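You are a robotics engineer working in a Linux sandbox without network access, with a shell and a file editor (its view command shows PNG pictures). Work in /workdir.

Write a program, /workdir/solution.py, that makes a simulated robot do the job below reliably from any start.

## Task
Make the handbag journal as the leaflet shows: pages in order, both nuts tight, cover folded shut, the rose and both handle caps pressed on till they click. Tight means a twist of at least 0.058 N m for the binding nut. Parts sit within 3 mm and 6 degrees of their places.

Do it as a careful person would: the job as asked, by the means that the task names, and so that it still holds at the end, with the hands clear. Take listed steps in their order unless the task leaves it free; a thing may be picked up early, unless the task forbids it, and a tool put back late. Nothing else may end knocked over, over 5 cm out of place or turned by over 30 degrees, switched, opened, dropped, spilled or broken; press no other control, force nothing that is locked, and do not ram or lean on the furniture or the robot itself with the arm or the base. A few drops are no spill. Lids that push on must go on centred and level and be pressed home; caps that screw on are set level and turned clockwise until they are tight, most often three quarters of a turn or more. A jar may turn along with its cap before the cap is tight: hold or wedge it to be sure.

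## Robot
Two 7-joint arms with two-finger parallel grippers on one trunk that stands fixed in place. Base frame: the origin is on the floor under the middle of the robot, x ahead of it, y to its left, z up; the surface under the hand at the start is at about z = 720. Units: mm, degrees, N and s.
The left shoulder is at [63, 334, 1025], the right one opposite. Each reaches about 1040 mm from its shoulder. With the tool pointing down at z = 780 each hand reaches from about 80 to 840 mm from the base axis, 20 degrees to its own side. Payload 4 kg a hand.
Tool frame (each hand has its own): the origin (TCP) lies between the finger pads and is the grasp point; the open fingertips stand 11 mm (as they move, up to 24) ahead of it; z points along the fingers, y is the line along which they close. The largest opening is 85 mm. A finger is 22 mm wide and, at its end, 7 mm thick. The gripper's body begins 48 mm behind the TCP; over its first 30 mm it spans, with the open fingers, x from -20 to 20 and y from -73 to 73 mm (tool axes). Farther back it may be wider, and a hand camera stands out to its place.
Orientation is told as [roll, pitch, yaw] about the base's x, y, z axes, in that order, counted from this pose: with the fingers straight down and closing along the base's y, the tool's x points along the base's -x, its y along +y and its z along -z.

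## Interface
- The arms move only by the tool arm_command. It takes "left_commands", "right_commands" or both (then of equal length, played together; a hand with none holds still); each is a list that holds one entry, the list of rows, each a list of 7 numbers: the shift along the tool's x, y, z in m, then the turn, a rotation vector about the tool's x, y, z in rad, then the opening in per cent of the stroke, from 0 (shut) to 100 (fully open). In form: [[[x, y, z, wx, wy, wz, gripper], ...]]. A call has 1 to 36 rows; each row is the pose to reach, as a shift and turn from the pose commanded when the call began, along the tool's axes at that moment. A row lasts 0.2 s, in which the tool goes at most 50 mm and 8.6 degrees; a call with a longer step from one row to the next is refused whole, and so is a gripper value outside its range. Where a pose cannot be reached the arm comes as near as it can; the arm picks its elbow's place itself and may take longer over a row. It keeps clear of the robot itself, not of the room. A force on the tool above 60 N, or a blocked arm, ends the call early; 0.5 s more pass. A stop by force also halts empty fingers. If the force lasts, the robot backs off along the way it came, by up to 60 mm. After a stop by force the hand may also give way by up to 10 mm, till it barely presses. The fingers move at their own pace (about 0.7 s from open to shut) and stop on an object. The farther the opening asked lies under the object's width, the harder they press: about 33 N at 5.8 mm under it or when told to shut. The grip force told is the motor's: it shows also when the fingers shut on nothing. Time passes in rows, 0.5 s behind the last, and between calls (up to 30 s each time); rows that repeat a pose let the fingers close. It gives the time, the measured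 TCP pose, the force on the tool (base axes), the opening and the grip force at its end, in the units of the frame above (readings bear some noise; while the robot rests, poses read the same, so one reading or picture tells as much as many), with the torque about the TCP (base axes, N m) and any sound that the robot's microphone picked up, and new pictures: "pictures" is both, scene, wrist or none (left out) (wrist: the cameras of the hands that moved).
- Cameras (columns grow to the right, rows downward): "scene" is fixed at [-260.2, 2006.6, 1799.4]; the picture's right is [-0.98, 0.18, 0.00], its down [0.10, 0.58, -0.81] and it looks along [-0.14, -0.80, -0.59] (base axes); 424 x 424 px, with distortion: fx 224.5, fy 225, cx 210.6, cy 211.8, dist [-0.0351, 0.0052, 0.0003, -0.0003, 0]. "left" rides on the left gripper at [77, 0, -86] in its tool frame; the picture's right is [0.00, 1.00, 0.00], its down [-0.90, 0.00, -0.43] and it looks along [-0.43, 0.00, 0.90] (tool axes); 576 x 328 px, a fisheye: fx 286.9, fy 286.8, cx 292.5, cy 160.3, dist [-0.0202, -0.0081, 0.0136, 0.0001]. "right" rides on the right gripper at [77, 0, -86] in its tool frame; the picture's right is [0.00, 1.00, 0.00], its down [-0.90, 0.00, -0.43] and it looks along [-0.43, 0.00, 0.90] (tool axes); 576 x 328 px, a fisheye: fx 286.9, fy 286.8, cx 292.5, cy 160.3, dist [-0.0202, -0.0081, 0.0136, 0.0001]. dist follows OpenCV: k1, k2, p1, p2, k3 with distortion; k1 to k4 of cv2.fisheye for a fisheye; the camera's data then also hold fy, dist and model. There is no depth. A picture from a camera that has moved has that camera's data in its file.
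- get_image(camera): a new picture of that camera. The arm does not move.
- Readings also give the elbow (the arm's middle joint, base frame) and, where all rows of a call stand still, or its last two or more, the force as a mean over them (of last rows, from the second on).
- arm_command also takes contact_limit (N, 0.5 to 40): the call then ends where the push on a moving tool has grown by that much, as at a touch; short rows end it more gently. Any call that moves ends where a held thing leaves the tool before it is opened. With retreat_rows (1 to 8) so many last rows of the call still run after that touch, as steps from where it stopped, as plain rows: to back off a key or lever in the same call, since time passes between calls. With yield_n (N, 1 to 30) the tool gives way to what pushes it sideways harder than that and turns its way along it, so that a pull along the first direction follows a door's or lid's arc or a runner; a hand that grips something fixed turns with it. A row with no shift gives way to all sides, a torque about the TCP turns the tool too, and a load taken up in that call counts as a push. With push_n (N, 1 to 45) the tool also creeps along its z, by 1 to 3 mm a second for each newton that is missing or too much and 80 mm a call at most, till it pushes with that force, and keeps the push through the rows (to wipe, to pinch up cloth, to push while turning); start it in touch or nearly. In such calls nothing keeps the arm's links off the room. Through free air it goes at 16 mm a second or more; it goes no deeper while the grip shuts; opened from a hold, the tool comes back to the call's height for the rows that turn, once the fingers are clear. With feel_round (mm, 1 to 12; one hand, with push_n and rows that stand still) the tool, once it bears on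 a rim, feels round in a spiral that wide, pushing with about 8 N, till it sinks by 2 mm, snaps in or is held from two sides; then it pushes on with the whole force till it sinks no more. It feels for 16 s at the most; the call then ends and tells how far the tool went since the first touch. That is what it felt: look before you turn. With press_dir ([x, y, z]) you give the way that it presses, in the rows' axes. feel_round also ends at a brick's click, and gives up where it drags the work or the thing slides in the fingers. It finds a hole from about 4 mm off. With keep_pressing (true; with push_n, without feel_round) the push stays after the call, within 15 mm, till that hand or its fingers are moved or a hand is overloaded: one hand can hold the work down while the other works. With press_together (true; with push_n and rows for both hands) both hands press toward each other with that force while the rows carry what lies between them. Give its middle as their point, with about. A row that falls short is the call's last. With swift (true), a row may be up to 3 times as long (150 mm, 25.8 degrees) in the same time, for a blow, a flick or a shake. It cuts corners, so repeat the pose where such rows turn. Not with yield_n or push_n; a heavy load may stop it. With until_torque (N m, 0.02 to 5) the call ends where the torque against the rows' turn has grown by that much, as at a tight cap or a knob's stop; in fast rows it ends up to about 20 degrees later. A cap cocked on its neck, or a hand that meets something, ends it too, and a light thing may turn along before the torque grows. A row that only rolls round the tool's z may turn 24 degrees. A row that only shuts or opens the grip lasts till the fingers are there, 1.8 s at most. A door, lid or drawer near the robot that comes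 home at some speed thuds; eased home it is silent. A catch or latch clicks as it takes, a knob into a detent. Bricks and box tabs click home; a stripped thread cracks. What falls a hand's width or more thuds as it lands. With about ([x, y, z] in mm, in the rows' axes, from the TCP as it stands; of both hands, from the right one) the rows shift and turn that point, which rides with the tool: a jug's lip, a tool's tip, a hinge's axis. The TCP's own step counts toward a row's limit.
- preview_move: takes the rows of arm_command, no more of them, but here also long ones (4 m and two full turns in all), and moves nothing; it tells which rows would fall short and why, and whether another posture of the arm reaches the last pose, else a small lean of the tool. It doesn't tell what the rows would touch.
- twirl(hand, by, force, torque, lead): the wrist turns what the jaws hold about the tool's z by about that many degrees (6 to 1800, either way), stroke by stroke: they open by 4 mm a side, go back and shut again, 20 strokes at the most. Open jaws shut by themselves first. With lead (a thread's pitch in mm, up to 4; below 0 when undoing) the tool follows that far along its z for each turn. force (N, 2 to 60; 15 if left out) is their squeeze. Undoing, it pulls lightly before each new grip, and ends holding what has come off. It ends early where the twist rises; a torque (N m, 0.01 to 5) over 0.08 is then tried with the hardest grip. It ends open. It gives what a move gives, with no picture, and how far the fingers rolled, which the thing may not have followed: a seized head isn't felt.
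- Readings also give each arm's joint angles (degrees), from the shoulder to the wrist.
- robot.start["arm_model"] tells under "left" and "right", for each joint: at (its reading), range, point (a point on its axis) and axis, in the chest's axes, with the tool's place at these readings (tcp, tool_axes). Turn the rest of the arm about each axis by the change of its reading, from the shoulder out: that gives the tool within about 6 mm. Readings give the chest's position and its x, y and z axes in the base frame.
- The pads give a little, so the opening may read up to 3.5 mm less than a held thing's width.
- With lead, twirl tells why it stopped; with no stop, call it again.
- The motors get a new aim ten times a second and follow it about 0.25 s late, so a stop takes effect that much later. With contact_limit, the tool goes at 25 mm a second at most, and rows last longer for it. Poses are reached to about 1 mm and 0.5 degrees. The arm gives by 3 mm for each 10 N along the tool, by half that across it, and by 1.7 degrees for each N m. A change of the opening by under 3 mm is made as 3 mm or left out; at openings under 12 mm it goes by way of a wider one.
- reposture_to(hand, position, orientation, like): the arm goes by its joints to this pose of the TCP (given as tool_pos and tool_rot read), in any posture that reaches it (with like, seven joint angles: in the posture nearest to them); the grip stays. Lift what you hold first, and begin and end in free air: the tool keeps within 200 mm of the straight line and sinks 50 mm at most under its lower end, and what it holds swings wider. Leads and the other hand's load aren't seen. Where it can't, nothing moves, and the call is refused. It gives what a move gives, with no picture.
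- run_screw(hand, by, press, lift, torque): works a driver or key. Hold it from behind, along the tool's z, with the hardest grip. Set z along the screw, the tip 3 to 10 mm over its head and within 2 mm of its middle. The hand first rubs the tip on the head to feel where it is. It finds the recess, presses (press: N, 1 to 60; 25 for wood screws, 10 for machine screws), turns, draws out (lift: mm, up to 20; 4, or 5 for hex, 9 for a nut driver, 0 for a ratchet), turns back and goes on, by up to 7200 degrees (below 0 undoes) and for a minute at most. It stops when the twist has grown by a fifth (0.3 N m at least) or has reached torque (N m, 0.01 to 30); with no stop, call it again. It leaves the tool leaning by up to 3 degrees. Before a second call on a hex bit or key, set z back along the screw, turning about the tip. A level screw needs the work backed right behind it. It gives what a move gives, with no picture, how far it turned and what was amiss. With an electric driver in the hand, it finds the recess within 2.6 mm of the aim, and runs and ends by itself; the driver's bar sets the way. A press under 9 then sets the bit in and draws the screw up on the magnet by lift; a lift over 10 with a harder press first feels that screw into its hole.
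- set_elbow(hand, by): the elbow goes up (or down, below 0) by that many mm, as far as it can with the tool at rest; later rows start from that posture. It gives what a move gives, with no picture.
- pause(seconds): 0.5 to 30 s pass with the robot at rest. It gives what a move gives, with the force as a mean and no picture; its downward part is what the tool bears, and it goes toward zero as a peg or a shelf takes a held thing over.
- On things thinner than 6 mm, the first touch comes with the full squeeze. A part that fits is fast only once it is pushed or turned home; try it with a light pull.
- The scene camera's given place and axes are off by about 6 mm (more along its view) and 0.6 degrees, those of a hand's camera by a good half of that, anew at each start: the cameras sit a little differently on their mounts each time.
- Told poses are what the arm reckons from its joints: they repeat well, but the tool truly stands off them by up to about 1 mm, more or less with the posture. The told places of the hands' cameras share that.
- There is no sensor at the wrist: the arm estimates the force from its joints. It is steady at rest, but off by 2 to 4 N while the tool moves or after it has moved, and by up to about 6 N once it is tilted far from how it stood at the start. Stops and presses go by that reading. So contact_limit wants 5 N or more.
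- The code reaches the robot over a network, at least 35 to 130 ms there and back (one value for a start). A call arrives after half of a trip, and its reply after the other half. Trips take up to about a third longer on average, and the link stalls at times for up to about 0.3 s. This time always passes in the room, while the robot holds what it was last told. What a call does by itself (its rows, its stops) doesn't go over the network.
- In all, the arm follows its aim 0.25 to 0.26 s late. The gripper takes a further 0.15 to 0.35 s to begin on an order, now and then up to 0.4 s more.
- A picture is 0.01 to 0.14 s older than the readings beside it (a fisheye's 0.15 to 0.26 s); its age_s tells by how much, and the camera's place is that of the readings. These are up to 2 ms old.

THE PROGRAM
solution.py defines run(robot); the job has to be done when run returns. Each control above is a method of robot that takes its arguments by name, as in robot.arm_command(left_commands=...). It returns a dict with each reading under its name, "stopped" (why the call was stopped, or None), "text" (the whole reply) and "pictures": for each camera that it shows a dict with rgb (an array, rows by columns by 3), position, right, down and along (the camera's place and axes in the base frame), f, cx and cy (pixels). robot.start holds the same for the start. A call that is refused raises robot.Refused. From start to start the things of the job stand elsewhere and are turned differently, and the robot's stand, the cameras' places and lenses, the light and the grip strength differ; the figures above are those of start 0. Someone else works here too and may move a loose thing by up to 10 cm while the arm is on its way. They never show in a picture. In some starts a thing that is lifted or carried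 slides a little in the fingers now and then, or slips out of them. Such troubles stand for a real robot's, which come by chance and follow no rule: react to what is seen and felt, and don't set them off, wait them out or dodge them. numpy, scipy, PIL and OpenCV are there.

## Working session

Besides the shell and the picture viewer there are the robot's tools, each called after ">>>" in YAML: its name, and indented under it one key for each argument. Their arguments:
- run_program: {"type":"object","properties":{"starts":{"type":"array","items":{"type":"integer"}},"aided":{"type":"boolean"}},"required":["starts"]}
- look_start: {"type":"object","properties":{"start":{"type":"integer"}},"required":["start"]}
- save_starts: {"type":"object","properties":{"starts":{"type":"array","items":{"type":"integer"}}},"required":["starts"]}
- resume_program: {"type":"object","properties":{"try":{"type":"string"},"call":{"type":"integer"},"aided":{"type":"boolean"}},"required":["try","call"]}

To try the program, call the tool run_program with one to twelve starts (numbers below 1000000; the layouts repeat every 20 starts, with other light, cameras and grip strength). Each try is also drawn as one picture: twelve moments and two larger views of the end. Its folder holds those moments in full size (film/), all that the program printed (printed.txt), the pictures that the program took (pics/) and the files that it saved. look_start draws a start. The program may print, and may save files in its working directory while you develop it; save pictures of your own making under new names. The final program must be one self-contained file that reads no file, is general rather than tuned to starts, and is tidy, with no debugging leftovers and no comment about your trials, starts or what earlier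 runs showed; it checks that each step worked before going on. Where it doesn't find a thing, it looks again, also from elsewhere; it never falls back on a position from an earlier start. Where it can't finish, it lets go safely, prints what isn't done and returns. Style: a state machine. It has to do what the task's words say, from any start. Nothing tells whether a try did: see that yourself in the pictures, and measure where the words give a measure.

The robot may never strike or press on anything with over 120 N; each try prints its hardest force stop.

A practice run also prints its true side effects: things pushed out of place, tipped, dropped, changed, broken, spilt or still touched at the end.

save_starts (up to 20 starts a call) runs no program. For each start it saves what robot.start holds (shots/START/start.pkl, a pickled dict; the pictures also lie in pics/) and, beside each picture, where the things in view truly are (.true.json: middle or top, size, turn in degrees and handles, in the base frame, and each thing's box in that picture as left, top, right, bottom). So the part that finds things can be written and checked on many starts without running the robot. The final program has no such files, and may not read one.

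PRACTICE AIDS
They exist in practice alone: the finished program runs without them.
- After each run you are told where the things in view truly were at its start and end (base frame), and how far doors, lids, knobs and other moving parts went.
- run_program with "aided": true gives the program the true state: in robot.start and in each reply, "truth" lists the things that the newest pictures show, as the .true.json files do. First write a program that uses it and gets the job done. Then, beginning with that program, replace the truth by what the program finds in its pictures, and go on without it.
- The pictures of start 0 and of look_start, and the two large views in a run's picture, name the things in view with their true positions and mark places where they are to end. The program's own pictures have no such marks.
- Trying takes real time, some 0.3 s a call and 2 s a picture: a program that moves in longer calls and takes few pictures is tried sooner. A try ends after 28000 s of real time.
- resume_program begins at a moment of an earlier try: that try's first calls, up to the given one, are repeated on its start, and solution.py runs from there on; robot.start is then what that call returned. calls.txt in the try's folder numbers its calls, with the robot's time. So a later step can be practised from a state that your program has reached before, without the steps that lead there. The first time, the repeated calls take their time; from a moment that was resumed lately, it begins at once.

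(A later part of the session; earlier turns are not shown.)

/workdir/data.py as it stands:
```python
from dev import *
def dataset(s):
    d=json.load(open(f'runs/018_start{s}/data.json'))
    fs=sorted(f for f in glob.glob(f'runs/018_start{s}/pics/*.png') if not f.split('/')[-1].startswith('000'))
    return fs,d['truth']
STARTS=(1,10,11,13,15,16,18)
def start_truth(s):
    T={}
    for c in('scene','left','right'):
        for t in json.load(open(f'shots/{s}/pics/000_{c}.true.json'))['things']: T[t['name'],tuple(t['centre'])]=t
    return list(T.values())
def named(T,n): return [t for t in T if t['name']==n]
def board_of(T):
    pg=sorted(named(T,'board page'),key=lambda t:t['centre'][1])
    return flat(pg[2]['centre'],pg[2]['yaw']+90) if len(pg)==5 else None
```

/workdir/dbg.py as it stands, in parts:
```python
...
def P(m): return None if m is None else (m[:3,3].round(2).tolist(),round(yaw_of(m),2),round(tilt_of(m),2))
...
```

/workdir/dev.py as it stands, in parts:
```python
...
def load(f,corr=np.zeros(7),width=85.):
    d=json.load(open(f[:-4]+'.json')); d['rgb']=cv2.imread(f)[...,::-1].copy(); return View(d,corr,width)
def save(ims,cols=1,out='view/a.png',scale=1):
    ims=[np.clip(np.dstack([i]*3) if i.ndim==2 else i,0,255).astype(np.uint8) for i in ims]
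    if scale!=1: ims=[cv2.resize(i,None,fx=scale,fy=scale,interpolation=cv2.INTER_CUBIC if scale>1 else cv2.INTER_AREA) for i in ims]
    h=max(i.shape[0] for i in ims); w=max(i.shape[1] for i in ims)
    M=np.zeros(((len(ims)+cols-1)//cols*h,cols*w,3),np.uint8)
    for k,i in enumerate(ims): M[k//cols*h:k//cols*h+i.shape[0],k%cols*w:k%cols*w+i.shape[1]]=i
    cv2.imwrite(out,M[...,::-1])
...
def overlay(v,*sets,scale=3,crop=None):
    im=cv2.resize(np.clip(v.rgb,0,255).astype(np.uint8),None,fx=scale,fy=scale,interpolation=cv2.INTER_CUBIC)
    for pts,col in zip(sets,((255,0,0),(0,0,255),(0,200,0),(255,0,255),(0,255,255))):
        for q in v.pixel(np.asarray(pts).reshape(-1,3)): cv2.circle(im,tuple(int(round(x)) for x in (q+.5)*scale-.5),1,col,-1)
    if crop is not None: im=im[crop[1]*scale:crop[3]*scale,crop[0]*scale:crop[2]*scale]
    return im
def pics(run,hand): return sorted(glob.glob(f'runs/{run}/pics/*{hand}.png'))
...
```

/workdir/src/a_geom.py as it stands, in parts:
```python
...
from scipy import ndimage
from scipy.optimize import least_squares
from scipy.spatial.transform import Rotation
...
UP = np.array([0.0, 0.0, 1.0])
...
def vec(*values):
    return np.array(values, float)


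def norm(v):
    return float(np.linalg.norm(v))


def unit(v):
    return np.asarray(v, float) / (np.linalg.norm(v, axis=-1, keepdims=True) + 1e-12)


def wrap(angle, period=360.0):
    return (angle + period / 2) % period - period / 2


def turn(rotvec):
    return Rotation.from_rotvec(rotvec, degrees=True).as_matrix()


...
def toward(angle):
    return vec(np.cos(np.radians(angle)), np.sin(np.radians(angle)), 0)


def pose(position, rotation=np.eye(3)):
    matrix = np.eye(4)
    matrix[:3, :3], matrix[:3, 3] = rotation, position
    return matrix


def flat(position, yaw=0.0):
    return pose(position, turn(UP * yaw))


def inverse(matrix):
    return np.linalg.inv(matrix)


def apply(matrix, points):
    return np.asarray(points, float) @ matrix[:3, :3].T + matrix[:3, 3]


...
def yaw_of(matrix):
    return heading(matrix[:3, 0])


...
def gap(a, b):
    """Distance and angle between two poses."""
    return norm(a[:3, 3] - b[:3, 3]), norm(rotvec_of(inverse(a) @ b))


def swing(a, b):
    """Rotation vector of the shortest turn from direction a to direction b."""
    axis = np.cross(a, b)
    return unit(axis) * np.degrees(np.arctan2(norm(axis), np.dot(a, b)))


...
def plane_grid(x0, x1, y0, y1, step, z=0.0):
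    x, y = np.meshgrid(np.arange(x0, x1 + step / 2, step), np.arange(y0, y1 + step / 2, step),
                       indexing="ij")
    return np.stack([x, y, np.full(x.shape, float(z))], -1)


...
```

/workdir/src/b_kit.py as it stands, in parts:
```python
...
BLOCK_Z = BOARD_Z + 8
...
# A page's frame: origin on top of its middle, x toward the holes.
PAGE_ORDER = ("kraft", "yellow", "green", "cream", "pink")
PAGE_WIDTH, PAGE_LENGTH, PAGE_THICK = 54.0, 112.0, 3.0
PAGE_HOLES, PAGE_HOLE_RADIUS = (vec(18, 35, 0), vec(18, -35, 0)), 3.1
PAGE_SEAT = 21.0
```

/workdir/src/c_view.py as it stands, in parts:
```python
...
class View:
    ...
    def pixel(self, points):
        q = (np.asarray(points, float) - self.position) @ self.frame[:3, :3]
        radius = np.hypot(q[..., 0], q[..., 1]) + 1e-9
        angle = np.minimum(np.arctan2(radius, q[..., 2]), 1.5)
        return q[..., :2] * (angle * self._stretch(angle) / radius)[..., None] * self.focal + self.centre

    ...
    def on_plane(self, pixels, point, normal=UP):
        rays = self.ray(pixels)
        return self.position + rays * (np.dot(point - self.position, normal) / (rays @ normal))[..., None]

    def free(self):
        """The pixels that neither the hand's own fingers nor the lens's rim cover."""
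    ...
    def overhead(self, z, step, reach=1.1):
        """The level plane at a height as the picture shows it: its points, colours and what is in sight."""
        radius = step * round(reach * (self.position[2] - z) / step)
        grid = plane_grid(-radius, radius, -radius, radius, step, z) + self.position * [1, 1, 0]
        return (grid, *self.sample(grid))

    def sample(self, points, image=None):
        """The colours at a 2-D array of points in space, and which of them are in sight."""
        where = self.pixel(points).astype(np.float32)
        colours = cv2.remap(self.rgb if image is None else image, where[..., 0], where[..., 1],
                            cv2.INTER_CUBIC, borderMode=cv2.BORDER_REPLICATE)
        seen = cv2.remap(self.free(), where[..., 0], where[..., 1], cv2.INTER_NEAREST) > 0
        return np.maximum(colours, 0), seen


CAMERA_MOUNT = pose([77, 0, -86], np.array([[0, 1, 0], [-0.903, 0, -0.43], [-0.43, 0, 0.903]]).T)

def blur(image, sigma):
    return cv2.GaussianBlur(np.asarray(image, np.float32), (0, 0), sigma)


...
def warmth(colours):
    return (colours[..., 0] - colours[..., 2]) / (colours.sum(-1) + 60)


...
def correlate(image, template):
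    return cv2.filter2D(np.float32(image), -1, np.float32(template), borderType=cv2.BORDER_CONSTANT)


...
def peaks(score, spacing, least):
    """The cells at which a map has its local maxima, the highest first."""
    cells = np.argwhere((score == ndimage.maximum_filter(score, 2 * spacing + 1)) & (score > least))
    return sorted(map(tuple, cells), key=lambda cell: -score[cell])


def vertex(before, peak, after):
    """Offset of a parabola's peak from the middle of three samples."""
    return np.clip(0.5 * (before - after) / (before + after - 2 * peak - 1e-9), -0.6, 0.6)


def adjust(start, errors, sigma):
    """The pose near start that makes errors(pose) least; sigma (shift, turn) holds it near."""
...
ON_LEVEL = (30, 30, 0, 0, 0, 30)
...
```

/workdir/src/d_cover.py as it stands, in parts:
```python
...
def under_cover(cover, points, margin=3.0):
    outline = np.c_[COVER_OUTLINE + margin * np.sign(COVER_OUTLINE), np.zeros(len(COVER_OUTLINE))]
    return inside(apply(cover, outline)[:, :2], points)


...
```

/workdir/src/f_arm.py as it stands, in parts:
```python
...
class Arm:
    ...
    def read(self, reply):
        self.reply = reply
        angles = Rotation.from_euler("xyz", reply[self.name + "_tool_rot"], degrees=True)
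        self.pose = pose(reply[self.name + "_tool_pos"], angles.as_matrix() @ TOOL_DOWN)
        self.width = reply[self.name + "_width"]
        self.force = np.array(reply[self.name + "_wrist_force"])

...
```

View /workdir/view/a.png

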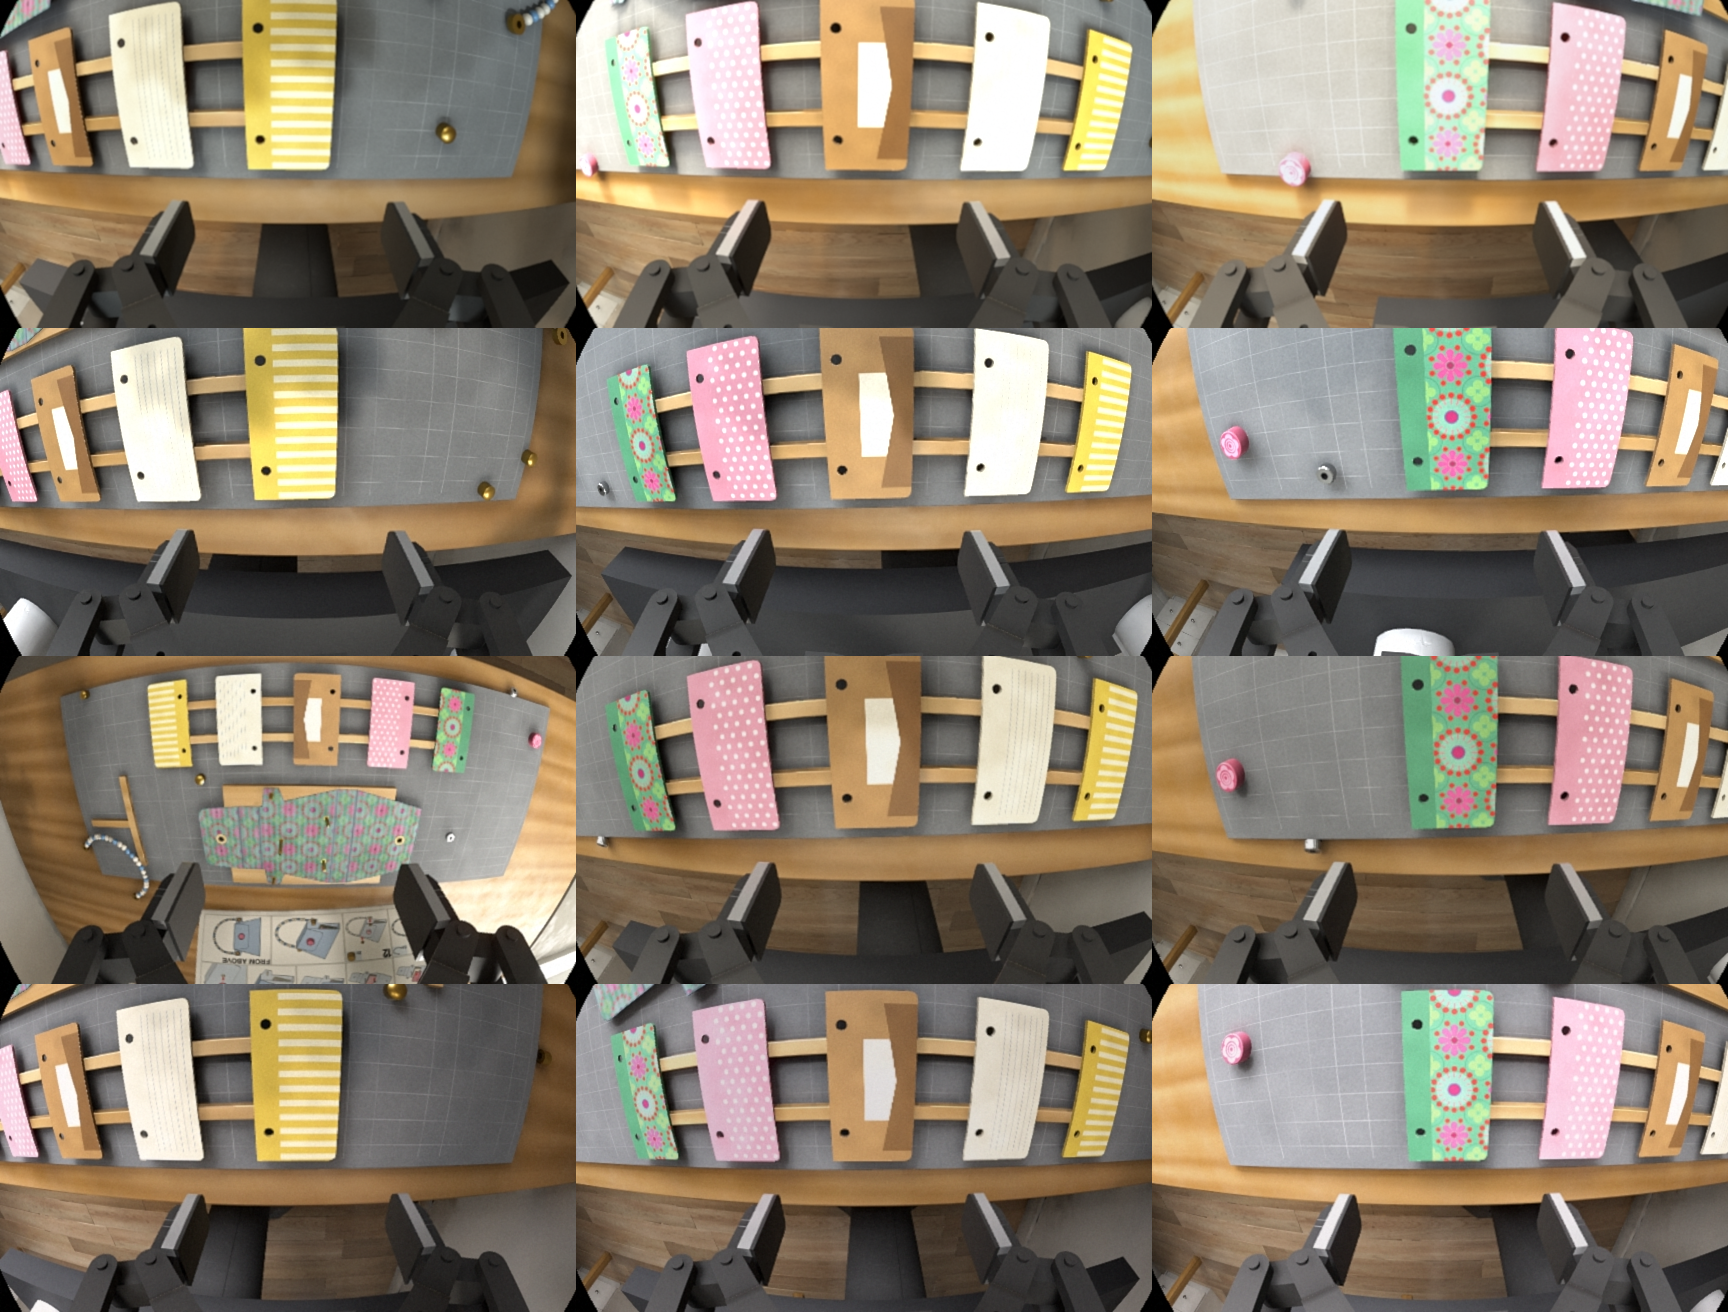

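```bash
cd /workdir; cat > src/e1_edges.py <<'E'
# ---------------------------------------------------------------- outlines
# An outline is an array of points, each with its edge's direction, in a thing's own frame.
# A shape is a function that gives the outline as it is seen from an eye point in that frame.

def segment(a, b, step=3.0):
    points = np.linspace(a, b, max(2, int(norm(np.subtract(b, a)) / step)))
    return np.stack([points, np.tile(unit(np.subtract(b, a)), (len(points), 1))], 1)


def circle(centre, radius, count=20):
    return np.array([(centre + radius * toward(angle), toward(angle + 90))
                     for angle in np.arange(count) * 360 / count])


def rectangle(length, width, corner=5.0, step=3.0):
    x, y = length / 2, width / 2
    return np.concatenate([segment((side * x, corner - y, 0), (side * x, y - corner, 0), step) for side in (1, -1)]
                          + [segment((corner - x, side * y, 0), (x - corner, side * y, 0), step) for side in (1, -1)])


def silhouette(points, eye, count):
    """The outline of the convex body that some points span."""
    local = (points - eye) @ turn(swing(UP, unit(points.mean(0) - eye + 1e-6)))
    image = np.float32(local[:, :2] / local[:, 2:] * 1000)
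    hull = cv2.convexHull(image, returnPoints=False).ravel()
    hull = np.r_[hull, hull[0]]
    run = np.r_[0, np.cumsum(np.linalg.norm(np.diff(image[hull], axis=0), axis=1))]
    ends = [np.stack([np.interp((np.arange(count) + part) / count * run[-1], run, axis)
                      for axis in points[hull].T], 1) for part in (0.3, 0.7)]
    return np.stack([(ends[0] + ends[1]) / 2, unit(ends[1] - ends[0])], 1)


def turned_shape(profile, top=(), foot=()):
    """The shape of a round part from its profile (radius, height) and the rings on its two faces."""
    body = np.concatenate([circle(UP * z, radius, 48)[:, 0] for radius, z in profile])
    rings = [[circle(UP * z, radius) for radius, z in face] for face in (top, foot)]

    def shape(eye):
        facing = unit(eye)[2]
        return np.concatenate([silhouette(body, eye, 40),
                               *(rings[0] if facing > 0.25 else rings[1] if facing < -0.25 else [])])

    return shape


def outline_of(shape, placed, view):
    return shape(apply(inverse(placed), view.position))


def edge_marks(view, placed, outline, reach):
    """For the points of an outline, the nearest strong step of colour across it.

    Gives which points are in sight, which have such a step, its pixel and the pixel direction across it.
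    """
    points = apply(placed, outline[:, 0])
    pixels = view.pixel(points)
    along = unit(view.pixel(points + 0.3 * outline[:, 1] @ placed[:3, :3].T) - pixels)
    across = along[:, ::-1] * [1, -1]
    reach = max(1.2, reach * view.focal[0] / norm(points.mean(0) - view.position))
    offsets = np.arange(-reach - 1.5, reach + 1.6, 0.3)
    colours, seen = view.read(pixels[:, None] + across[:, None] * offsets[:, None])
    step = np.linalg.norm(ndimage.gaussian_filter1d(colours, 2.0, axis=1, order=1), axis=2) / 0.3
    best = np.argmax((step * np.exp(-0.5 * (offsets / reach) ** 2))[:, 4:-4], axis=1) + 4
    before, peak, after = (step[np.arange(len(step)), best + k] for k in (-1, 0, 1))
    found = pixels + across * (offsets[best] + 0.3 * vertex(before, peak, after))[:, None]
    seen = seen[:, 3:-3].all(1)
    return seen, seen & (peak > 3) & (peak >= before) & (peak >= after), found, across


def fit_edges(views, placed, shape, sigma, reaches):
    """Fits a shape to the pictures; gives its pose and the share of its outline that meets an edge."""
    for reach in reaches:
        outlines = [outline_of(shape, placed, view) for view in views]
        marks = [edge_marks(view, placed, outline, reach) for view, outline in zip(views, outlines)]

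        def errors(guess):
            return np.concatenate([((view.pixel(apply(guess, outline[:, 0])) - pixels) * across).sum(1)[valid]
                                   for view, outline, (_, valid, pixels, across) in zip(views, outlines, marks)])

        if len(errors(placed)) < 8:
            return placed, 0.0
        placed = adjust(placed, errors, sigma)
    return placed, float((abs(errors(placed)) < 1.0).sum() / sum(mark[0].sum() for mark in marks))


def edge_scores(view, guess, shape, reach, step, turns=(0.0,)):
    """How well a shape meets edges at each level shift from a guess and each turn about the upright."""
    outline = outline_of(shape, guess, view)
    centre, height = guess[:3, 3], apply(guess, outline[:, 0]).mean(0)
    points, ahead = (view.on_plane(view.pixel(apply(guess, outline[:, 0] + k * outline[:, 1])), height) - centre
                     for k in (0, 0.3))
    across = np.degrees(np.arctan2(*(ahead - points).T[1::-1])) + 90
    far = int(reach / step)
    size = step * (np.ceil(np.linalg.norm(points[:, :2], axis=1).max() / step) + far + 1)
    colours, seen = view.sample(plane_grid(-size, size, -size, size, step) + [*centre[:2], height[2]])
    along_x, along_y = np.gradient(blur(colours, 0.8), axis=(0, 1))
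    slopes = [np.linalg.norm(along_x * c + along_y * s, axis=2) for c, s, _ in map(toward, range(0, 180, 15))]
    edges = [np.where(seen, (slopes[k] - slopes[k - 6]) / (slopes[k] + slopes[k - 6] + 6), 0.1) for k in range(12)]
    scores = np.zeros((len(turns), 2 * far + 1, 2 * far + 1), np.float32)
    for score, angle in zip(scores, turns):
        cells = np.round((points @ turn(UP * angle).T + size) / step).astype(int) - far
        for (i, j, _), k in zip(cells, np.round((across + angle) / 15).astype(int) % 12):
            score += edges[k][i:i + 2 * far + 1, j:j + 2 * far + 1]
    return scores / len(points)


def shifted(guess, scores, cell, step, turns=(0.0,)):
    """The pose that a cell of edge_scores stands for."""
    shift = (vec(cell[1], cell[2], 0) - vec(1, 1, 0) * (scores.shape[1] // 2)) * step
    return pose(guess[:3, 3] + shift, turn(UP * turns[cell[0]]) @ guess[:3, :3])


def locate(views, guess, shape, reach, step=0.5, turns=(0.0,)):
    """The pose near a guess at which a shape meets edges best, and its score."""
    scores = np.mean([edge_scores(view, guess, shape, reach, step, turns) for view in views], 0)
    return shifted(guess, scores, np.unravel_index(scores.argmax(), scores.shape), step, turns), float(scores.max())


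# ---------------------------------------------------------------- finding the pages

PAGE_EDGE = rectangle(PAGE_WIDTH, PAGE_LENGTH)
PAGE_RINGS = np.concatenate([circle(hole, PAGE_HOLE_RADIUS) for hole in PAGE_HOLES])
PAGE_OUTLINE = np.concatenate([PAGE_EDGE, PAGE_RINGS])


def fit_page(view, page, sigma=ON_LEVEL, reach=6.0):
    """A page's pose near a guess, or None."""
    page, _ = locate([view], page, lambda eye: PAGE_OUTLINE, reach, 0.5, np.arange(-reach, reach + 0.1, 0.75))
    page, met = fit_edges([view], page, lambda eye: PAGE_OUTLINE, sigma, (1.2, 0.8, 0.8))
    return page if met > 0.55 else None


def spot_pages(view, cover):
    """The pages that lie anywhere in a picture: (pose, colour of the binding strip) for each."""
    turns, centre = np.arange(0, 180, 3.0), flat((*view.position[:2], PAGE_Z))
    scores = edge_scores(view, centre, lambda eye: PAGE_EDGE, view.position[2] - PAGE_Z, 2.0, turns)
    pages = []
    for i, j in peaks(scores.max(0), 5, 0.3)[:25]:
        guess = shifted(centre, scores, (scores[:, i, j].argmax(), i, j), 2.0, turns)
        if under_cover(cover, guess[:3, 3]) or any(gap(guess, page)[0] < 45 for page, *_ in pages):
            continue
        guess, met = fit_edges([view], guess, lambda eye: PAGE_EDGE, (30, 30, 8, 0, 0, 30), (2.5, 1.5, 1.0))
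        holes, page = max(((locate([view], way, lambda eye: PAGE_RINGS, 1.5)[1], way)
                           for way in (guess, guess @ flat((0, 0, 0), 180))), key=lambda fit: fit[0])
        colours, seen = view.sample(apply(page, plane_grid(13, 24, -26, 26, 1)))
        if holes > 0.45 and met > 0.5 and seen.all():
            pages.append((page, colours.mean((0, 1)),holes,met,scores[:,i,j].max()))
    return pages

E
python3 - <<'E'
s=open('src/c_view.py').read()
a=s.index('    def sample'); b=s.index('CAMERA_MOUNT = ')
s=s[:a]+'''    def read(self, pixels):
        """The colours at a 2-D array of pixels, and which of them show the room."""
        columns, rows = np.float32(pixels[..., 0]), np.float32(pixels[..., 1])
        colours = cv2.remap(self.rgb, columns, rows, cv2.INTER_CUBIC, borderMode=cv2.BORDER_REPLICATE)
        return np.maximum(colours, 0), cv2.remap(self.free(), columns, rows, cv2.INTER_NEAREST) > 0

    def sample(self, points):
        return self.read(self.pixel(points))


'''+s[b:]
open('src/c_view.py','w').write(s)
s=open('src/b_kit.py').read()
s=s.replace("PAGE_SEAT = 21.0\n","PAGE_SEAT = 21.0\nPAGE_Z = BLOCK_Z + PAGE_THICK\n")
open('src/b_kit.py','w').write(s)
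E
cat > t3.py <<'E'
from data import *
NAMES='yellow cream kraft pink green'.split()
rows=[]
for s in STARTS+(0,2,3,4,5,6):
    T=start_truth(s); pg=sorted(named(T,'board page'),key=lambda t:t['centre'][1]); c=named(T,'journal cover')[0]
    F=[f'shots/{s}/pics/000_{h}.png' for h in('left','right')]
    if s in STARTS: F=dataset(s)[0][1:9]
    for f in F:
        v=load(f); t0=time.time(); out=''
        for p,col,h,m,a in spot_pages(v,flat(c['centre'],c['yaw']+180)):
            d=[norm(p[:2,3]-t['centre'][:2]) for t in pg]; k=int(np.argmin(d))
            ok=d[k]<16 and abs(wrap(yaw_of(p)-pg[k]['yaw']-180))<5
            n=NAMES[k] if ok else ('FLIP' if d[k]<16 else 'NONE')
            rows.append((s,f[-12:-4],n,a,h,m,1,*col,v.position[2]-737))
            out+=f' {n} {a:.2f} {h:.2f} {m:.2f} z{p[2,3]:.0f};'
        print(s,f[-12:-9],int(v.position[2]-737),round(time.time()-t0,1),out)
import pickle; pickle.dump(rows,open('view/pages.pkl','wb'))
E
python3 t3.py
```

```text
1 007 357 1.3  cream 0.78 0.74 0.75 z737; yellow 0.76 0.70 0.65 z738; pink 0.71 0.67 0.70 z739; kraft 0.59 0.68 0.71 z737;
1 009 357 1.3  cream 0.78 0.67 0.72 z739; yellow 0.75 0.66 0.73 z741; kraft 0.58 0.62 0.70 z739;
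1 012 227 0.5 
1 013 167 0.8  cream 0.78 0.74 0.66 z735; NONE 0.45 0.71 0.63 z736;
1 015 166 0.8  cream 0.79 0.68 0.62 z737; pink 0.69 0.70 0.68 z736; NONE 0.41 0.72 0.58 z735;
1 016 166 0.6  pink 0.73 0.69 0.76 z735; green 0.49 0.71 0.82 z735;
1 017 218 1.0  pink 0.77 0.65 0.62 z736; green 0.55 0.59 0.59 z736;
1 019 218 0.9 
10 007 358 1.5 
10 009 358 1.5  pink 0.52 0.47 0.72 z738;
10 010 227 0.7 
10 012 167 0.8  cream 0.77 0.74 0.69 z734; yellow 0.76 0.71 0.91 z735;
10 014 167 0.8  pink 0.70 0.75 0.75 z733; kraft 0.51 0.69 0.84 z734; NONE 0.44 0.59 0.55 z737;
10 015 167 1.1  green 0.49 0.67 0.89 z734;
10 016 218 1.2  pink 0.74 0.65 0.54 z736;
10 018 218 0.7 
11 005 358 1.4  cream 0.78 0.69 0.59 z732; pink 0.57 0.71 0.72 z733; kraft 0.50 0.66 0.69 z731; green 0.44 0.65 0.72 z732;
11 007 358 1.4  cream 0.71 0.52 0.53 z734; yellow 0.71 0.66 0.58 z732; pink 0.69 0.72 0.65 z732; green 0.56 0.63 0.69 z731; kraft 0.42 0.70 0.66 z730;
11 008 227 0.8 
11 009 167 0.7  cream 0.70 0.75 0.89 z730; yellow 0.58 0.69 0.90 z731;
11 011 167 0.9  cream 0.70 0.74 0.53 z731; pink 0.62 0.75 0.83 z730; kraft 0.36 0.72 0.93 z730;
11 012 167 0.9  pink 0.64 0.71 0.66 z731; green 0.43 0.70 0.87 z730;
11 013 219 1.0  pink 0.72 0.67 0.56 z733; green 0.52 0.60 0.61 z732;
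11 015 218 0.8 
13 007 358 1.5 
13 009 358 1.3  pink 0.67 0.61 0.82 z743; kraft 0.44 0.56 0.82 z739;
13 010 227 0.9 
13 011 167 0.8  cream 0.74 0.78 0.82 z733; yellow 0.61 0.75 0.96 z734;
13 013 167 0.9  cream 0.78 0.64 0.51 z736; pink 0.68 0.76 0.86 z733; kraft 0.43 0.71 0.89 z734; NONE 0.42 0.64 0.64 z736;
13 014 160 1.0  pink 0.63 0.53 0.69 z737;
13 015 218 1.1  pink 0.75 0.67 0.57 z736;
13 017 218 0.9 
15 005 358 1.6 
15 007 358 1.7  green 0.46 0.52 0.57 z736;
15 008 227 0.8 
15 010 167 0.8  cream 0.81 0.77 0.88 z737; yellow 0.65 0.74 0.89 z737;
15 012 167 0.7  cream 0.83 0.75 0.66 z736; pink 0.73 0.75 0.93 z736; kraft 0.46 0.73 0.90 z736; NONE 0.45 0.61 0.61 z737;
15 013 167 0.9  pink 0.74 0.70 0.68 z736; green 0.49 0.66 0.95 z736;
15 014 218 1.1  pink 0.75 0.63 0.67 z737; green 0.51 0.67 0.60 z736;
15 016 218 0.8 
16 009 357 1.3  cream 0.79 0.72 0.74 z740; yellow 0.74 0.66 0.65 z738; pink 0.72 0.73 0.74 z740; kraft 0.56 0.71 0.68 z739; green 0.53 0.63 0.72 z739;
16 010 357 1.2  cream 0.79 0.72 0.79 z741; yellow 0.74 0.71 0.68 z739; pink 0.72 0.72 0.72 z740; kraft 0.57 0.71 0.76 z740; green 0.54 0.63 0.74 z740;
16 011 343 1.2  cream 0.79 0.73 0.71 z741; yellow 0.75 0.69 0.52 z738; pink 0.73 0.70 0.67 z741; kraft 0.55 0.71 0.71 z739; green 0.53 0.56 0.75 z741;
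16 013 341 1.3  cream 0.78 0.75 0.67 z740; yellow 0.76 0.67 0.61 z739; pink 0.73 0.76 0.66 z740; kraft 0.57 0.69 0.70 z740; green 0.55 0.63 0.71 z741;
16 014 167 1.0  cream 0.80 0.74 0.57 z739; pink 0.74 0.76 0.78 z738; kraft 0.46 0.74 0.84 z738;
16 016 166 0.7  pink 0.73 0.71 0.57 z739; green 0.48 0.66 0.89 z738;
16 017 217 1.1  pink 0.74 0.61 0.58 z740; green 0.49 0.47 0.52 z741;
16 018 217 0.5 
18 007 358 1.3  cream 0.78 0.68 0.62 z736; yellow 0.75 0.66 0.59 z731; pink 0.66 0.69 0.75 z734; green 0.61 0.63 0.71 z733; kraft 0.54 0.70 0.90 z731;
18 009 357 1.3  cream 0.76 0.75 0.74 z733; yellow 0.76 0.72 0.75 z733; pink 0.69 0.62 0.88 z734; kraft 0.57 0.71 0.73 z733;
18 010 226 1.0 
18 012 166 1.0  cream 0.74 0.75 0.83 z732; yellow 0.72 0.72 0.74 z731;
18 014 166 0.8  cream 0.74 0.64 0.66 z733; pink 0.63 0.68 0.82 z732; kraft 0.47 0.72 0.81 z731;
18 015 167 0.9  pink 0.65 0.66 0.62 z731; green 0.52 0.67 0.90 z731;
18 016 218 1.2  pink 0.69 0.61 0.58 z732; green 0.52 0.60 0.65 z732;
18 018 217 1.1 
0 000 416 1.7  pink 0.67 0.73 0.85 z735; kraft 0.56 0.62 0.78 z734; green 0.49 0.65 0.70 z734;
0 00_ 398 1.4  yellow 0.72 0.69 0.89 z740; cream 0.72 0.59 0.72 z743; pink 0.63 0.66 0.78 z744; green 0.59 0.66 0.80 z740; kraft 0.56 0.64 0.77 z740;
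2 000 419 1.8  cream 0.79 0.49 0.58 z749; pink 0.73 0.67 0.80 z745; kraft 0.55 0.62 0.54 z744;
2 00_ 365 1.6 
3 000 416 1.7 
3 00_ 420 1.8  pink 0.59 0.63 0.78 z735; green 0.56 0.62 0.70 z733;
4 000 401 1.7 
4 00_ 335 1.1  pink 0.76 0.70 0.74 z743; cream 0.67 0.69 0.82 z746; yellow 0.61 0.68 0.70 z745; kraft 0.57 0.74 0.73 z743; green 0.57 0.60 0.70 z743;
5 000 396 1.6  cream 0.81 0.75 0.74 z736; yellow 0.77 0.67 0.81 z735; pink 0.72 0.74 0.77 z736; kraft 0.56 0.68 0.70 z735; green 0.54 0.72 0.90 z736;
5 00_ 357 1.4  pink 0.61 0.72 0.85 z743;
6 000 316 1.3 
6 00_ 402 1.4  pink 0.58 0.68 0.77 z732; green 0.55 0.57 0.70 z730; kraft 0.40 0.52 0.79 z734;
```

```bash
cd /workdir; python3 - <<'E'
s=open('src/e1_edges.py').read()
a=s.index('def spot_pages')
s=s[:a]+'''def spot_pages(view):
    """What looks like a page anywhere in a picture: (quality, pose, colour of the binding strip) for each."""
    turns, centre = np.arange(0, 180, 3.0), flat((*view.position[:2], PAGE_Z))
    scores = edge_scores(view, centre, lambda eye: PAGE_EDGE, view.position[2] - PAGE_Z, 2.0, turns)
    pages = []
    for i, j in peaks(scores.max(0), 5, 0.3)[:25]:
        guess = shifted(centre, scores, (scores[:, i, j].argmax(), i, j), 2.0, turns)
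        guess, met = fit_edges([view], guess, lambda eye: PAGE_EDGE, (30, 30, 8, 0, 0, 30), (2.5, 1.5, 1.0))
        ends = locate([view], guess, lambda eye: PAGE_EDGE[abs(PAGE_EDGE[:, 1, 0]) > 0.5], 1.0, 1.0)[1]
        for page in (guess, guess @ flat((0, 0, 0), 180)):
            holes = locate([view], page, lambda eye: PAGE_RINGS, 1.5)[1]
            colours, seen = view.sample(apply(page, plane_grid(13, 24, -26, 26, 1)))
            if min(holes, ends, met) > 0.42 and seen.all():
                pages.append((holes + ends + met, page, colours.mean((0, 1))))
    return pages


def distinct(finds, spacing):
    """The best of (quality, pose, ...) finds that lie closer together than a spacing."""
    kept = []
    for find in sorted(finds, key=lambda find: -find[0]):
        if all(norm((find[1] - other[1])[:2, 3]) > spacing for other in kept):
            kept.append(find)
    return kept


def name_pages(finds, names):
    """Gives each name the page whose colour suits it."""
    chromas = np.array([colour / colour.sum() for _, _, colour in finds])
    wanted = np.array([np.divide(PAGE_COLOURS[name], sum(PAGE_COLOURS[name])) for name in names])
    rows, columns = linear_sum_assignment(((wanted[:, None] - chromas) ** 2).sum(2))
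    return {names[row]: finds[column][1] for row, column in zip(rows, columns)}

'''
open('src/e1_edges.py','w').write(s)
s=open('src/a_geom.py').read()
s=s.replace("import least_squares","import least_squares, linear_sum_assignment")
open('src/a_geom.py','w').write(s)
E
cat > t3.py <<'E'
from data import *
NAMES='yellow cream kraft pink green'.split()
rows=[]
for s in range(20):
    T=start_truth(s); pg=sorted(named(T,'board page'),key=lambda t:t['centre'][1]); c=named(T,'journal cover')[0]
    F=[f'shots/{s}/pics/000_{h}.png' for h in('left','right')]
    if s in STARTS: F+=dataset(s)[0][1:9]
    out=''
    for f in F:
        v=load(f); t0=time.time(); out+=' |'
        for q,p,col in distinct(spot_pages(v),45):
            d=[norm(p[:2,3]-t['centre'][:2]) for t in pg]; k=int(np.argmin(d))
            ok=d[k]<16 and abs(wrap(yaw_of(p)-pg[k]['yaw']-180))<5
            n=NAMES[k] if ok else ('FLIP' if d[k]<16 else 'NONE')
            rows.append((s,n,q,*col))
            out+=f' {n[:1] if ok else n}{q:.1f}'
    print(s,out)
import pickle; pickle.dump(rows,open('view/pages.pkl','wb'))
for n in NAMES:
    c=np.array([r[3:] for r in rows if r[1]==n]); ch=c/c.sum(1,keepdims=True)*100
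    print(n,len(c),np.median(c,0),np.median(ch,0),ch.min(0),ch.max(0))
E
python3 t3.py
```

```text
0  | p2.3 k2.1 g2.0 | y2.4 k2.1 c2.1 p2.1 g1.9
1  | p2.0 g1.9 | p2.4 k2.4 c2.3 y2.2 g1.7 | c2.4 p2.2 k2.2 y2.2 g1.6 | c2.2 y2.2 k2.1 | | c2.2 | c2.2 p2.2 | p2.3 g2.0 | p2.1 g1.8 |
2  | p2.3 c1.9 k1.9 |
3  | | g1.9 p1.9
4  | c1.4 | p2.3 k2.0 c2.0 g1.9 y1.9
5  | p2.4 c2.3 y2.3 g2.2 k2.1 | p2.0
6  | | p1.9 g1.8 k1.8
7  | |
8  | c2.3 k1.7 | p1.7
9  | g2.0 k2.0 p1.9 | p2.1 c1.7
10  | | | | p1.6 | | y2.5 c2.3 | k2.3 p2.3 c2.1 | g2.1 p2.1 | p2.0 g1.7 |
11  | p2.3 k2.1 | | c2.1 k2.1 p1.9 y1.7 | p2.2 y2.0 g1.9 k1.8 c1.7 | | c2.5 y2.1 | p2.4 c2.1 k2.1 | p2.2 | p2.1 g1.8 |
12  | k1.7 | y2.3 c2.2 p2.2 k2.1 g1.7
13  | | p2.3 c2.3 y2.3 k2.2 g1.8 | | p1.9 k1.8 | | c2.5 y2.2 | p2.5 k2.1 c1.9 | p1.7 | p2.1 g1.7 |
14  | p2.3 c2.1 k2.0 g1.9 | y2.3 c2.3 p2.2 k2.2 g1.8
15  | | | | | | c2.5 y2.1 | p2.5 c2.3 k2.1 | p2.2 | p2.1 g1.9 |
16  | p2.2 c2.1 k2.0 g2.0 | y2.0 k2.0 c2.0 p1.9 | c2.3 p2.3 k2.1 y2.1 g1.9 | c2.4 p2.2 k2.2 y2.2 g1.9 | c2.3 k2.2 p2.2 y2.0 g1.9 | c2.3 p2.2 k2.1 y2.1 g1.9 | p2.4 c2.1 k2.0 | p2.0 | p2.0 g1.6 |
17  | p2.0 g1.9 | p2.2 y2.2 k2.1 c2.1 g1.7
18  | g2.1 p2.1 | c2.4 p2.4 y2.3 k2.2 | k2.4 p2.3 c2.2 y2.1 g2.1 | c2.4 p2.3 y2.3 k2.2 | | c2.5 y2.3 | p2.4 k2.3 c2.2 | g2.2 p2.2 | p2.0 g1.9 |
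19  | p2.1 k1.9 | p2.1
yellow 25 [229.34 200.44  90.  ] [44.11 38.46 17.48] [38.23 37.72 14.94] [46.83 40.16 23.55]
cream 39 [245.92 242.34 223.05] [34.6  34.05 31.42] [32.31 33.18 28.65] [37.15 34.57 33.78]
kraft 37 [215.46 169.91 111.83] [43.4  34.03 22.61] [37.84 33.31 20.04] [46.14 36.69 25.65]
pink 58 [250.67 199.35 211.66] [37.48 30.1  32.15] [33.34 28.39 29.13] [42.46 33.34 34.03]
green 34 [127.66 201.39 154.44] [26.74 41.62 31.64] [24.62 34.83 30.29] [31.81 42.9  33.99]
```

```bash
cd /workdir; python3 - <<'E'
s=open('src/b_kit.py').read()
s=s.replace('''PAGE_ORDER = ("kraft", "yellow", "green", "cream", "pink")''','''PAGE_COLOURS = {"kraft": (215, 170, 112), "yellow": (229, 200, 90), "green": (128, 201, 154),
                "cream": (246, 242, 223), "pink": (251, 199, 212)}
PAGE_ORDER = ("kraft", "yellow", "green", "cream", "pink")''')
open('src/b_kit.py','w').write(s)
E
cat > t4.py <<'E'
from data import *
def disc(radius,inner=-1,size=25):
    r=np.linalg.norm(plane_grid(-size,size,-size,size,1),axis=2)
    m=np.clip(radius+.5-r,0,1)*np.clip(r-inner+.5,0,1)
    return m/m.sum()
def sectors(inner,outer,count=6,size=25):
    g=plane_grid(-size,size,-size,size,1); a=np.degrees(np.arctan2(g[...,1],g[...,0]))%360//(360/count)
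    return [m/m.sum() for m in (disc(outer,inner,size)*(a==k) for k in range(count))]
def standout(image,core,inner,outer,rank=0):
    around=np.sort([correlate(image,m) for m in sectors(inner,outer)],0)
    return correlate(image,disc(core))-around[-1-rank]
def nut_clue(c):
    b=np.log(c.sum(-1)+30)
    ring=np.stack([correlate(c[...,k],disc(6.5,3.5)) for k in range(3)],-1)
    sat=np.ptp(ring,axis=-1)/(ring.max(-1)+20)
    return standout(-b,1.6,4,6)*(sat<.3)
def rose_clue(c):
    pink=(c[...,0]+.5*c[...,2]-1.5*c[...,1])/(c.sum(-1)+60)
    return standout(pink,11,17,21,1)*(correlate(warmth(c),disc(11))<.22)
def cap_clue(c):
    y=(c[...,1]-c[...,2])/(c[...,1]+c[...,2]+30)
    return standout(y,5,10,14,1)
if __name__=='__main__':
  for name,clue,least in(('binding nut',nut_clue,.08),('rose button',rose_clue,.012),('handle cap',cap_clue,.03)):
    print(name)
    for s in STARTS:
        fs,T=dataset(s); c=named(T,'journal cover')[0]; cover=flat(c['centre'],c['yaw']+180)
        pg=[flat(t['centre'],t['yaw']+180) for t in named(start_truth(s),'board page')]
        P_=[vec(*t['centre']) for t in named(T,name)]
        out=''
        for f in fs:
            v=load(f); h=v.position[2]-730
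            if not 180<h<260 or ('right' in f)!=(name=='handle cap'): continue
            grid,col,seen=v.overhead(733,1.,1.2)
            m=clue(col)*ndimage.binary_erosion(seen,iterations=8)*~under_cover(cover,grid,8)*(grid[...,0]<c['centre'][0]+130)
            out+=' |'; hit=set()
            for cell in peaks(m,8,least)[:7]:
                p=grid[cell]
                if name!='handle cap' and any((abs(apply(inverse(g),p)[:2])<(33,62)).all() for g in pg): continue
                d=[norm((p-q)[:2]) for q in P_]; k=np.argmin(d)
                if d[k]<13: hit.add(k)
                out+=f' {"*" if d[k]<13 else ""}{m[cell]:.2f}'
            for k,q in enumerate(P_):
                if k not in hit and v.sample(q[None,None])[1][0,0] and norm((q-v.position)[:2])<h*1.1: out+=' MISS'
        print(s,out)
E
python3 t4.py
```

```text
binding nut
1  | *1.48 *1.05 0.13 0.11 0.11 0.10 | 0.38 0.29 | *1.22 *0.28 0.21 0.20 0.09
10  | 0.14 0.08 | *0.93 0.18 | *0.62 0.23 0.13 0.12 0.11
11  | *1.85 *1.36 0.20 0.19 0.18 0.17 0.15 | 0.43 0.29 0.27 0.25 | *1.82 *1.49 0.15 0.15 0.15 0.13
13  | 0.10 0.10 0.10 0.09 0.09 0.09 0.08 | *1.67 | *1.82 *1.39 0.11 0.10
15  | 0.14 0.13 0.12 0.12 0.10 0.10 0.10 MISS | *1.38 0.27 | *0.77 0.19 0.15 0.14 0.14 MISS
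16  | *0.29 | *2.06 0.09 0.08
18  | *1.35 *1.16 0.22 0.17 0.17 0.17 0.15 | 0.31 0.24 | *2.11 *1.24
rose button
1  | 0.02 0.01 | 0.03 0.02 MISS | *0.03 0.02 *0.02 0.02 0.01
10  | 0.02 0.02 0.02 0.01 0.01 0.01 0.01 | *0.09 0.02 | *0.10 0.02 0.02 0.01 0.01
11  | 0.02 0.02 0.02 0.02 0.01 0.01 0.01 | *0.12 | *0.15 0.03 0.02 0.02 0.02
13  | 0.02 0.02 0.02 0.02 0.01 0.01 0.01 | *0.12 | *0.13 0.02 0.01
15  | 0.03 0.02 0.02 0.02 0.02 0.02 0.01 | *0.12 0.03 | *0.10 0.03 0.03 0.03 0.02
16  | *0.15 | *0.16 0.02 0.02 0.02 0.01
18  | 0.01 0.01 | *0.07 0.04 | *0.07 0.03 0.02 0.02 0.02 0.02
handle cap
1  | *0.27 0.24 0.12 0.08 0.08 0.06 0.06 | *0.30 *0.27 0.14 0.14 0.12 0.09 0.09 | *0.29 0.25 0.17 0.09 0.09 0.09 0.07 | *0.34 *0.32 0.27 0.18 0.17 0.10 0.09
10  | *0.33 0.17 *0.16 0.12 0.12 0.11 0.11 | 0.31 0.16 0.15 *0.15 0.15 0.13 0.11 MISS | 0.31 0.28 0.18 0.15 0.13 0.12 0.11 MISS | *0.32 0.25 0.12 0.12 0.11 0.11 0.10
11  | *0.33 0.18 *0.18 0.14 0.14 0.13 0.11 | *0.31 0.25 *0.18 0.17 0.17 0.16 0.13 | 0.32 0.24 0.19 0.18 0.15 0.12 0.12 | 0.16 0.14 0.14 0.13 0.12 0.12 0.12
13  | *0.24 *0.17 0.11 0.11 0.10 0.09 0.08 | *0.19 *0.18 0.16 0.16 0.15 0.14 0.11 | *0.31 *0.25 0.15 0.14 0.14 0.07 | *0.29 *0.24 0.17 0.16 0.15 0.08 0.06
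15  | *0.33 0.16 0.15 0.13 0.13 0.11 0.11 | *0.31 *0.24 0.17 0.14 0.12 0.12 0.12 | 0.28 0.17 0.16 0.06 0.04 0.04 0.04 MISS | *0.31 0.28 0.17 0.14 0.09 0.09 0.06
16  | *0.25 0.15 *0.14 0.13 0.11 0.11 0.11 | *0.24 0.17 0.13 0.11 *0.11 0.10 0.09 | 0.16 0.15 0.09 0.06 0.05 0.05 0.03 | 0.14 0.10 0.09 0.06 0.05 0.04 0.04
18  | *0.33 *0.17 0.12 0.11 0.11 0.10 0.07 MISS | *0.29 *0.19 0.18 0.17 0.11 0.11 0.10 MISS | *0.31 0.23 0.18 0.13 0.12 0.12 0.11 | *0.33 0.12 0.11 0.11 0.10 0.09 0.09
```

```bash
cd /workdir; cat > t5.py <<'E'
from data import *
NUT=turned_shape([(6.2,0),(7,.8),(7,7.2),(6.2,8)],[(2.5,8)],[(2.5,0)])
ROSE=turned_shape([(12,0),(12,10.2),(11.2,11)],[(1.6,11)],[(2.5,0)])
CAP=turned_shape([(6.5,0),(6.5,9.5),(5,10.8),(3,11.6),(.5,12)],[],[(2.5,0),(6.5,0)])
CL=vec(0.006,0.4,1.772,0.064,-0.206,-0.041,0); CR=vec(-0.838,0.81,-5.277,-0.289,0.517,-0.01,-0.02)
ims=[]
for hand,corr,items in(('left',CL,((NUT,339,335,726),(NUT,590,316,726),(ROSE,308,392,726))),('right',CR,((CAP,263,-363,720),(CAP,294,-292,726)))):
    V=[load(f,corr) for f in pics('009_start6',hand)[:16]]
    for shape,*c in items:
        vs=[v for v in V if norm(v.position-c)<215 and v.sample(vec(*c)[None,None])[1][0,0]][-2:]
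        p,s=locate(vs,flat(c),shape,4); p,m=fit_edges(vs,p,shape,(30,30,5,0,0,0),(1,.6,.6)); print(P(p),s,m)
        for v in vs:
            q=v.pixel(apply(p,(0,0,5))).astype(int)
            ims.append(overlay(v,apply(p,outline_of(shape,p,v)[:,0]),scale=6,crop=(q[0]-30,max(q[1]-30,0),q[0]+30,q[1]+30)))
save(ims,5)
E
python3 t5.py
```

```text
([340.21, 334.75, 727.25], 0.0, 0.0) 0.6029727458953857 0.5916666666666667
([590.15, 315.21, 727.92], 0.0, 0.0) 0.5509092211723328 0.6666666666666666
([309.27, 391.58, 727.23], 0.0, 0.0) 0.5723339319229126 0.39166666666666666
([262.76, -364.85, 719.21], 0.0, 0.0) 0.39396095275878906 0.425
([293.18, -293.96, 725.13], 0.0, 0.0) 0.546117901802063 0.5
```

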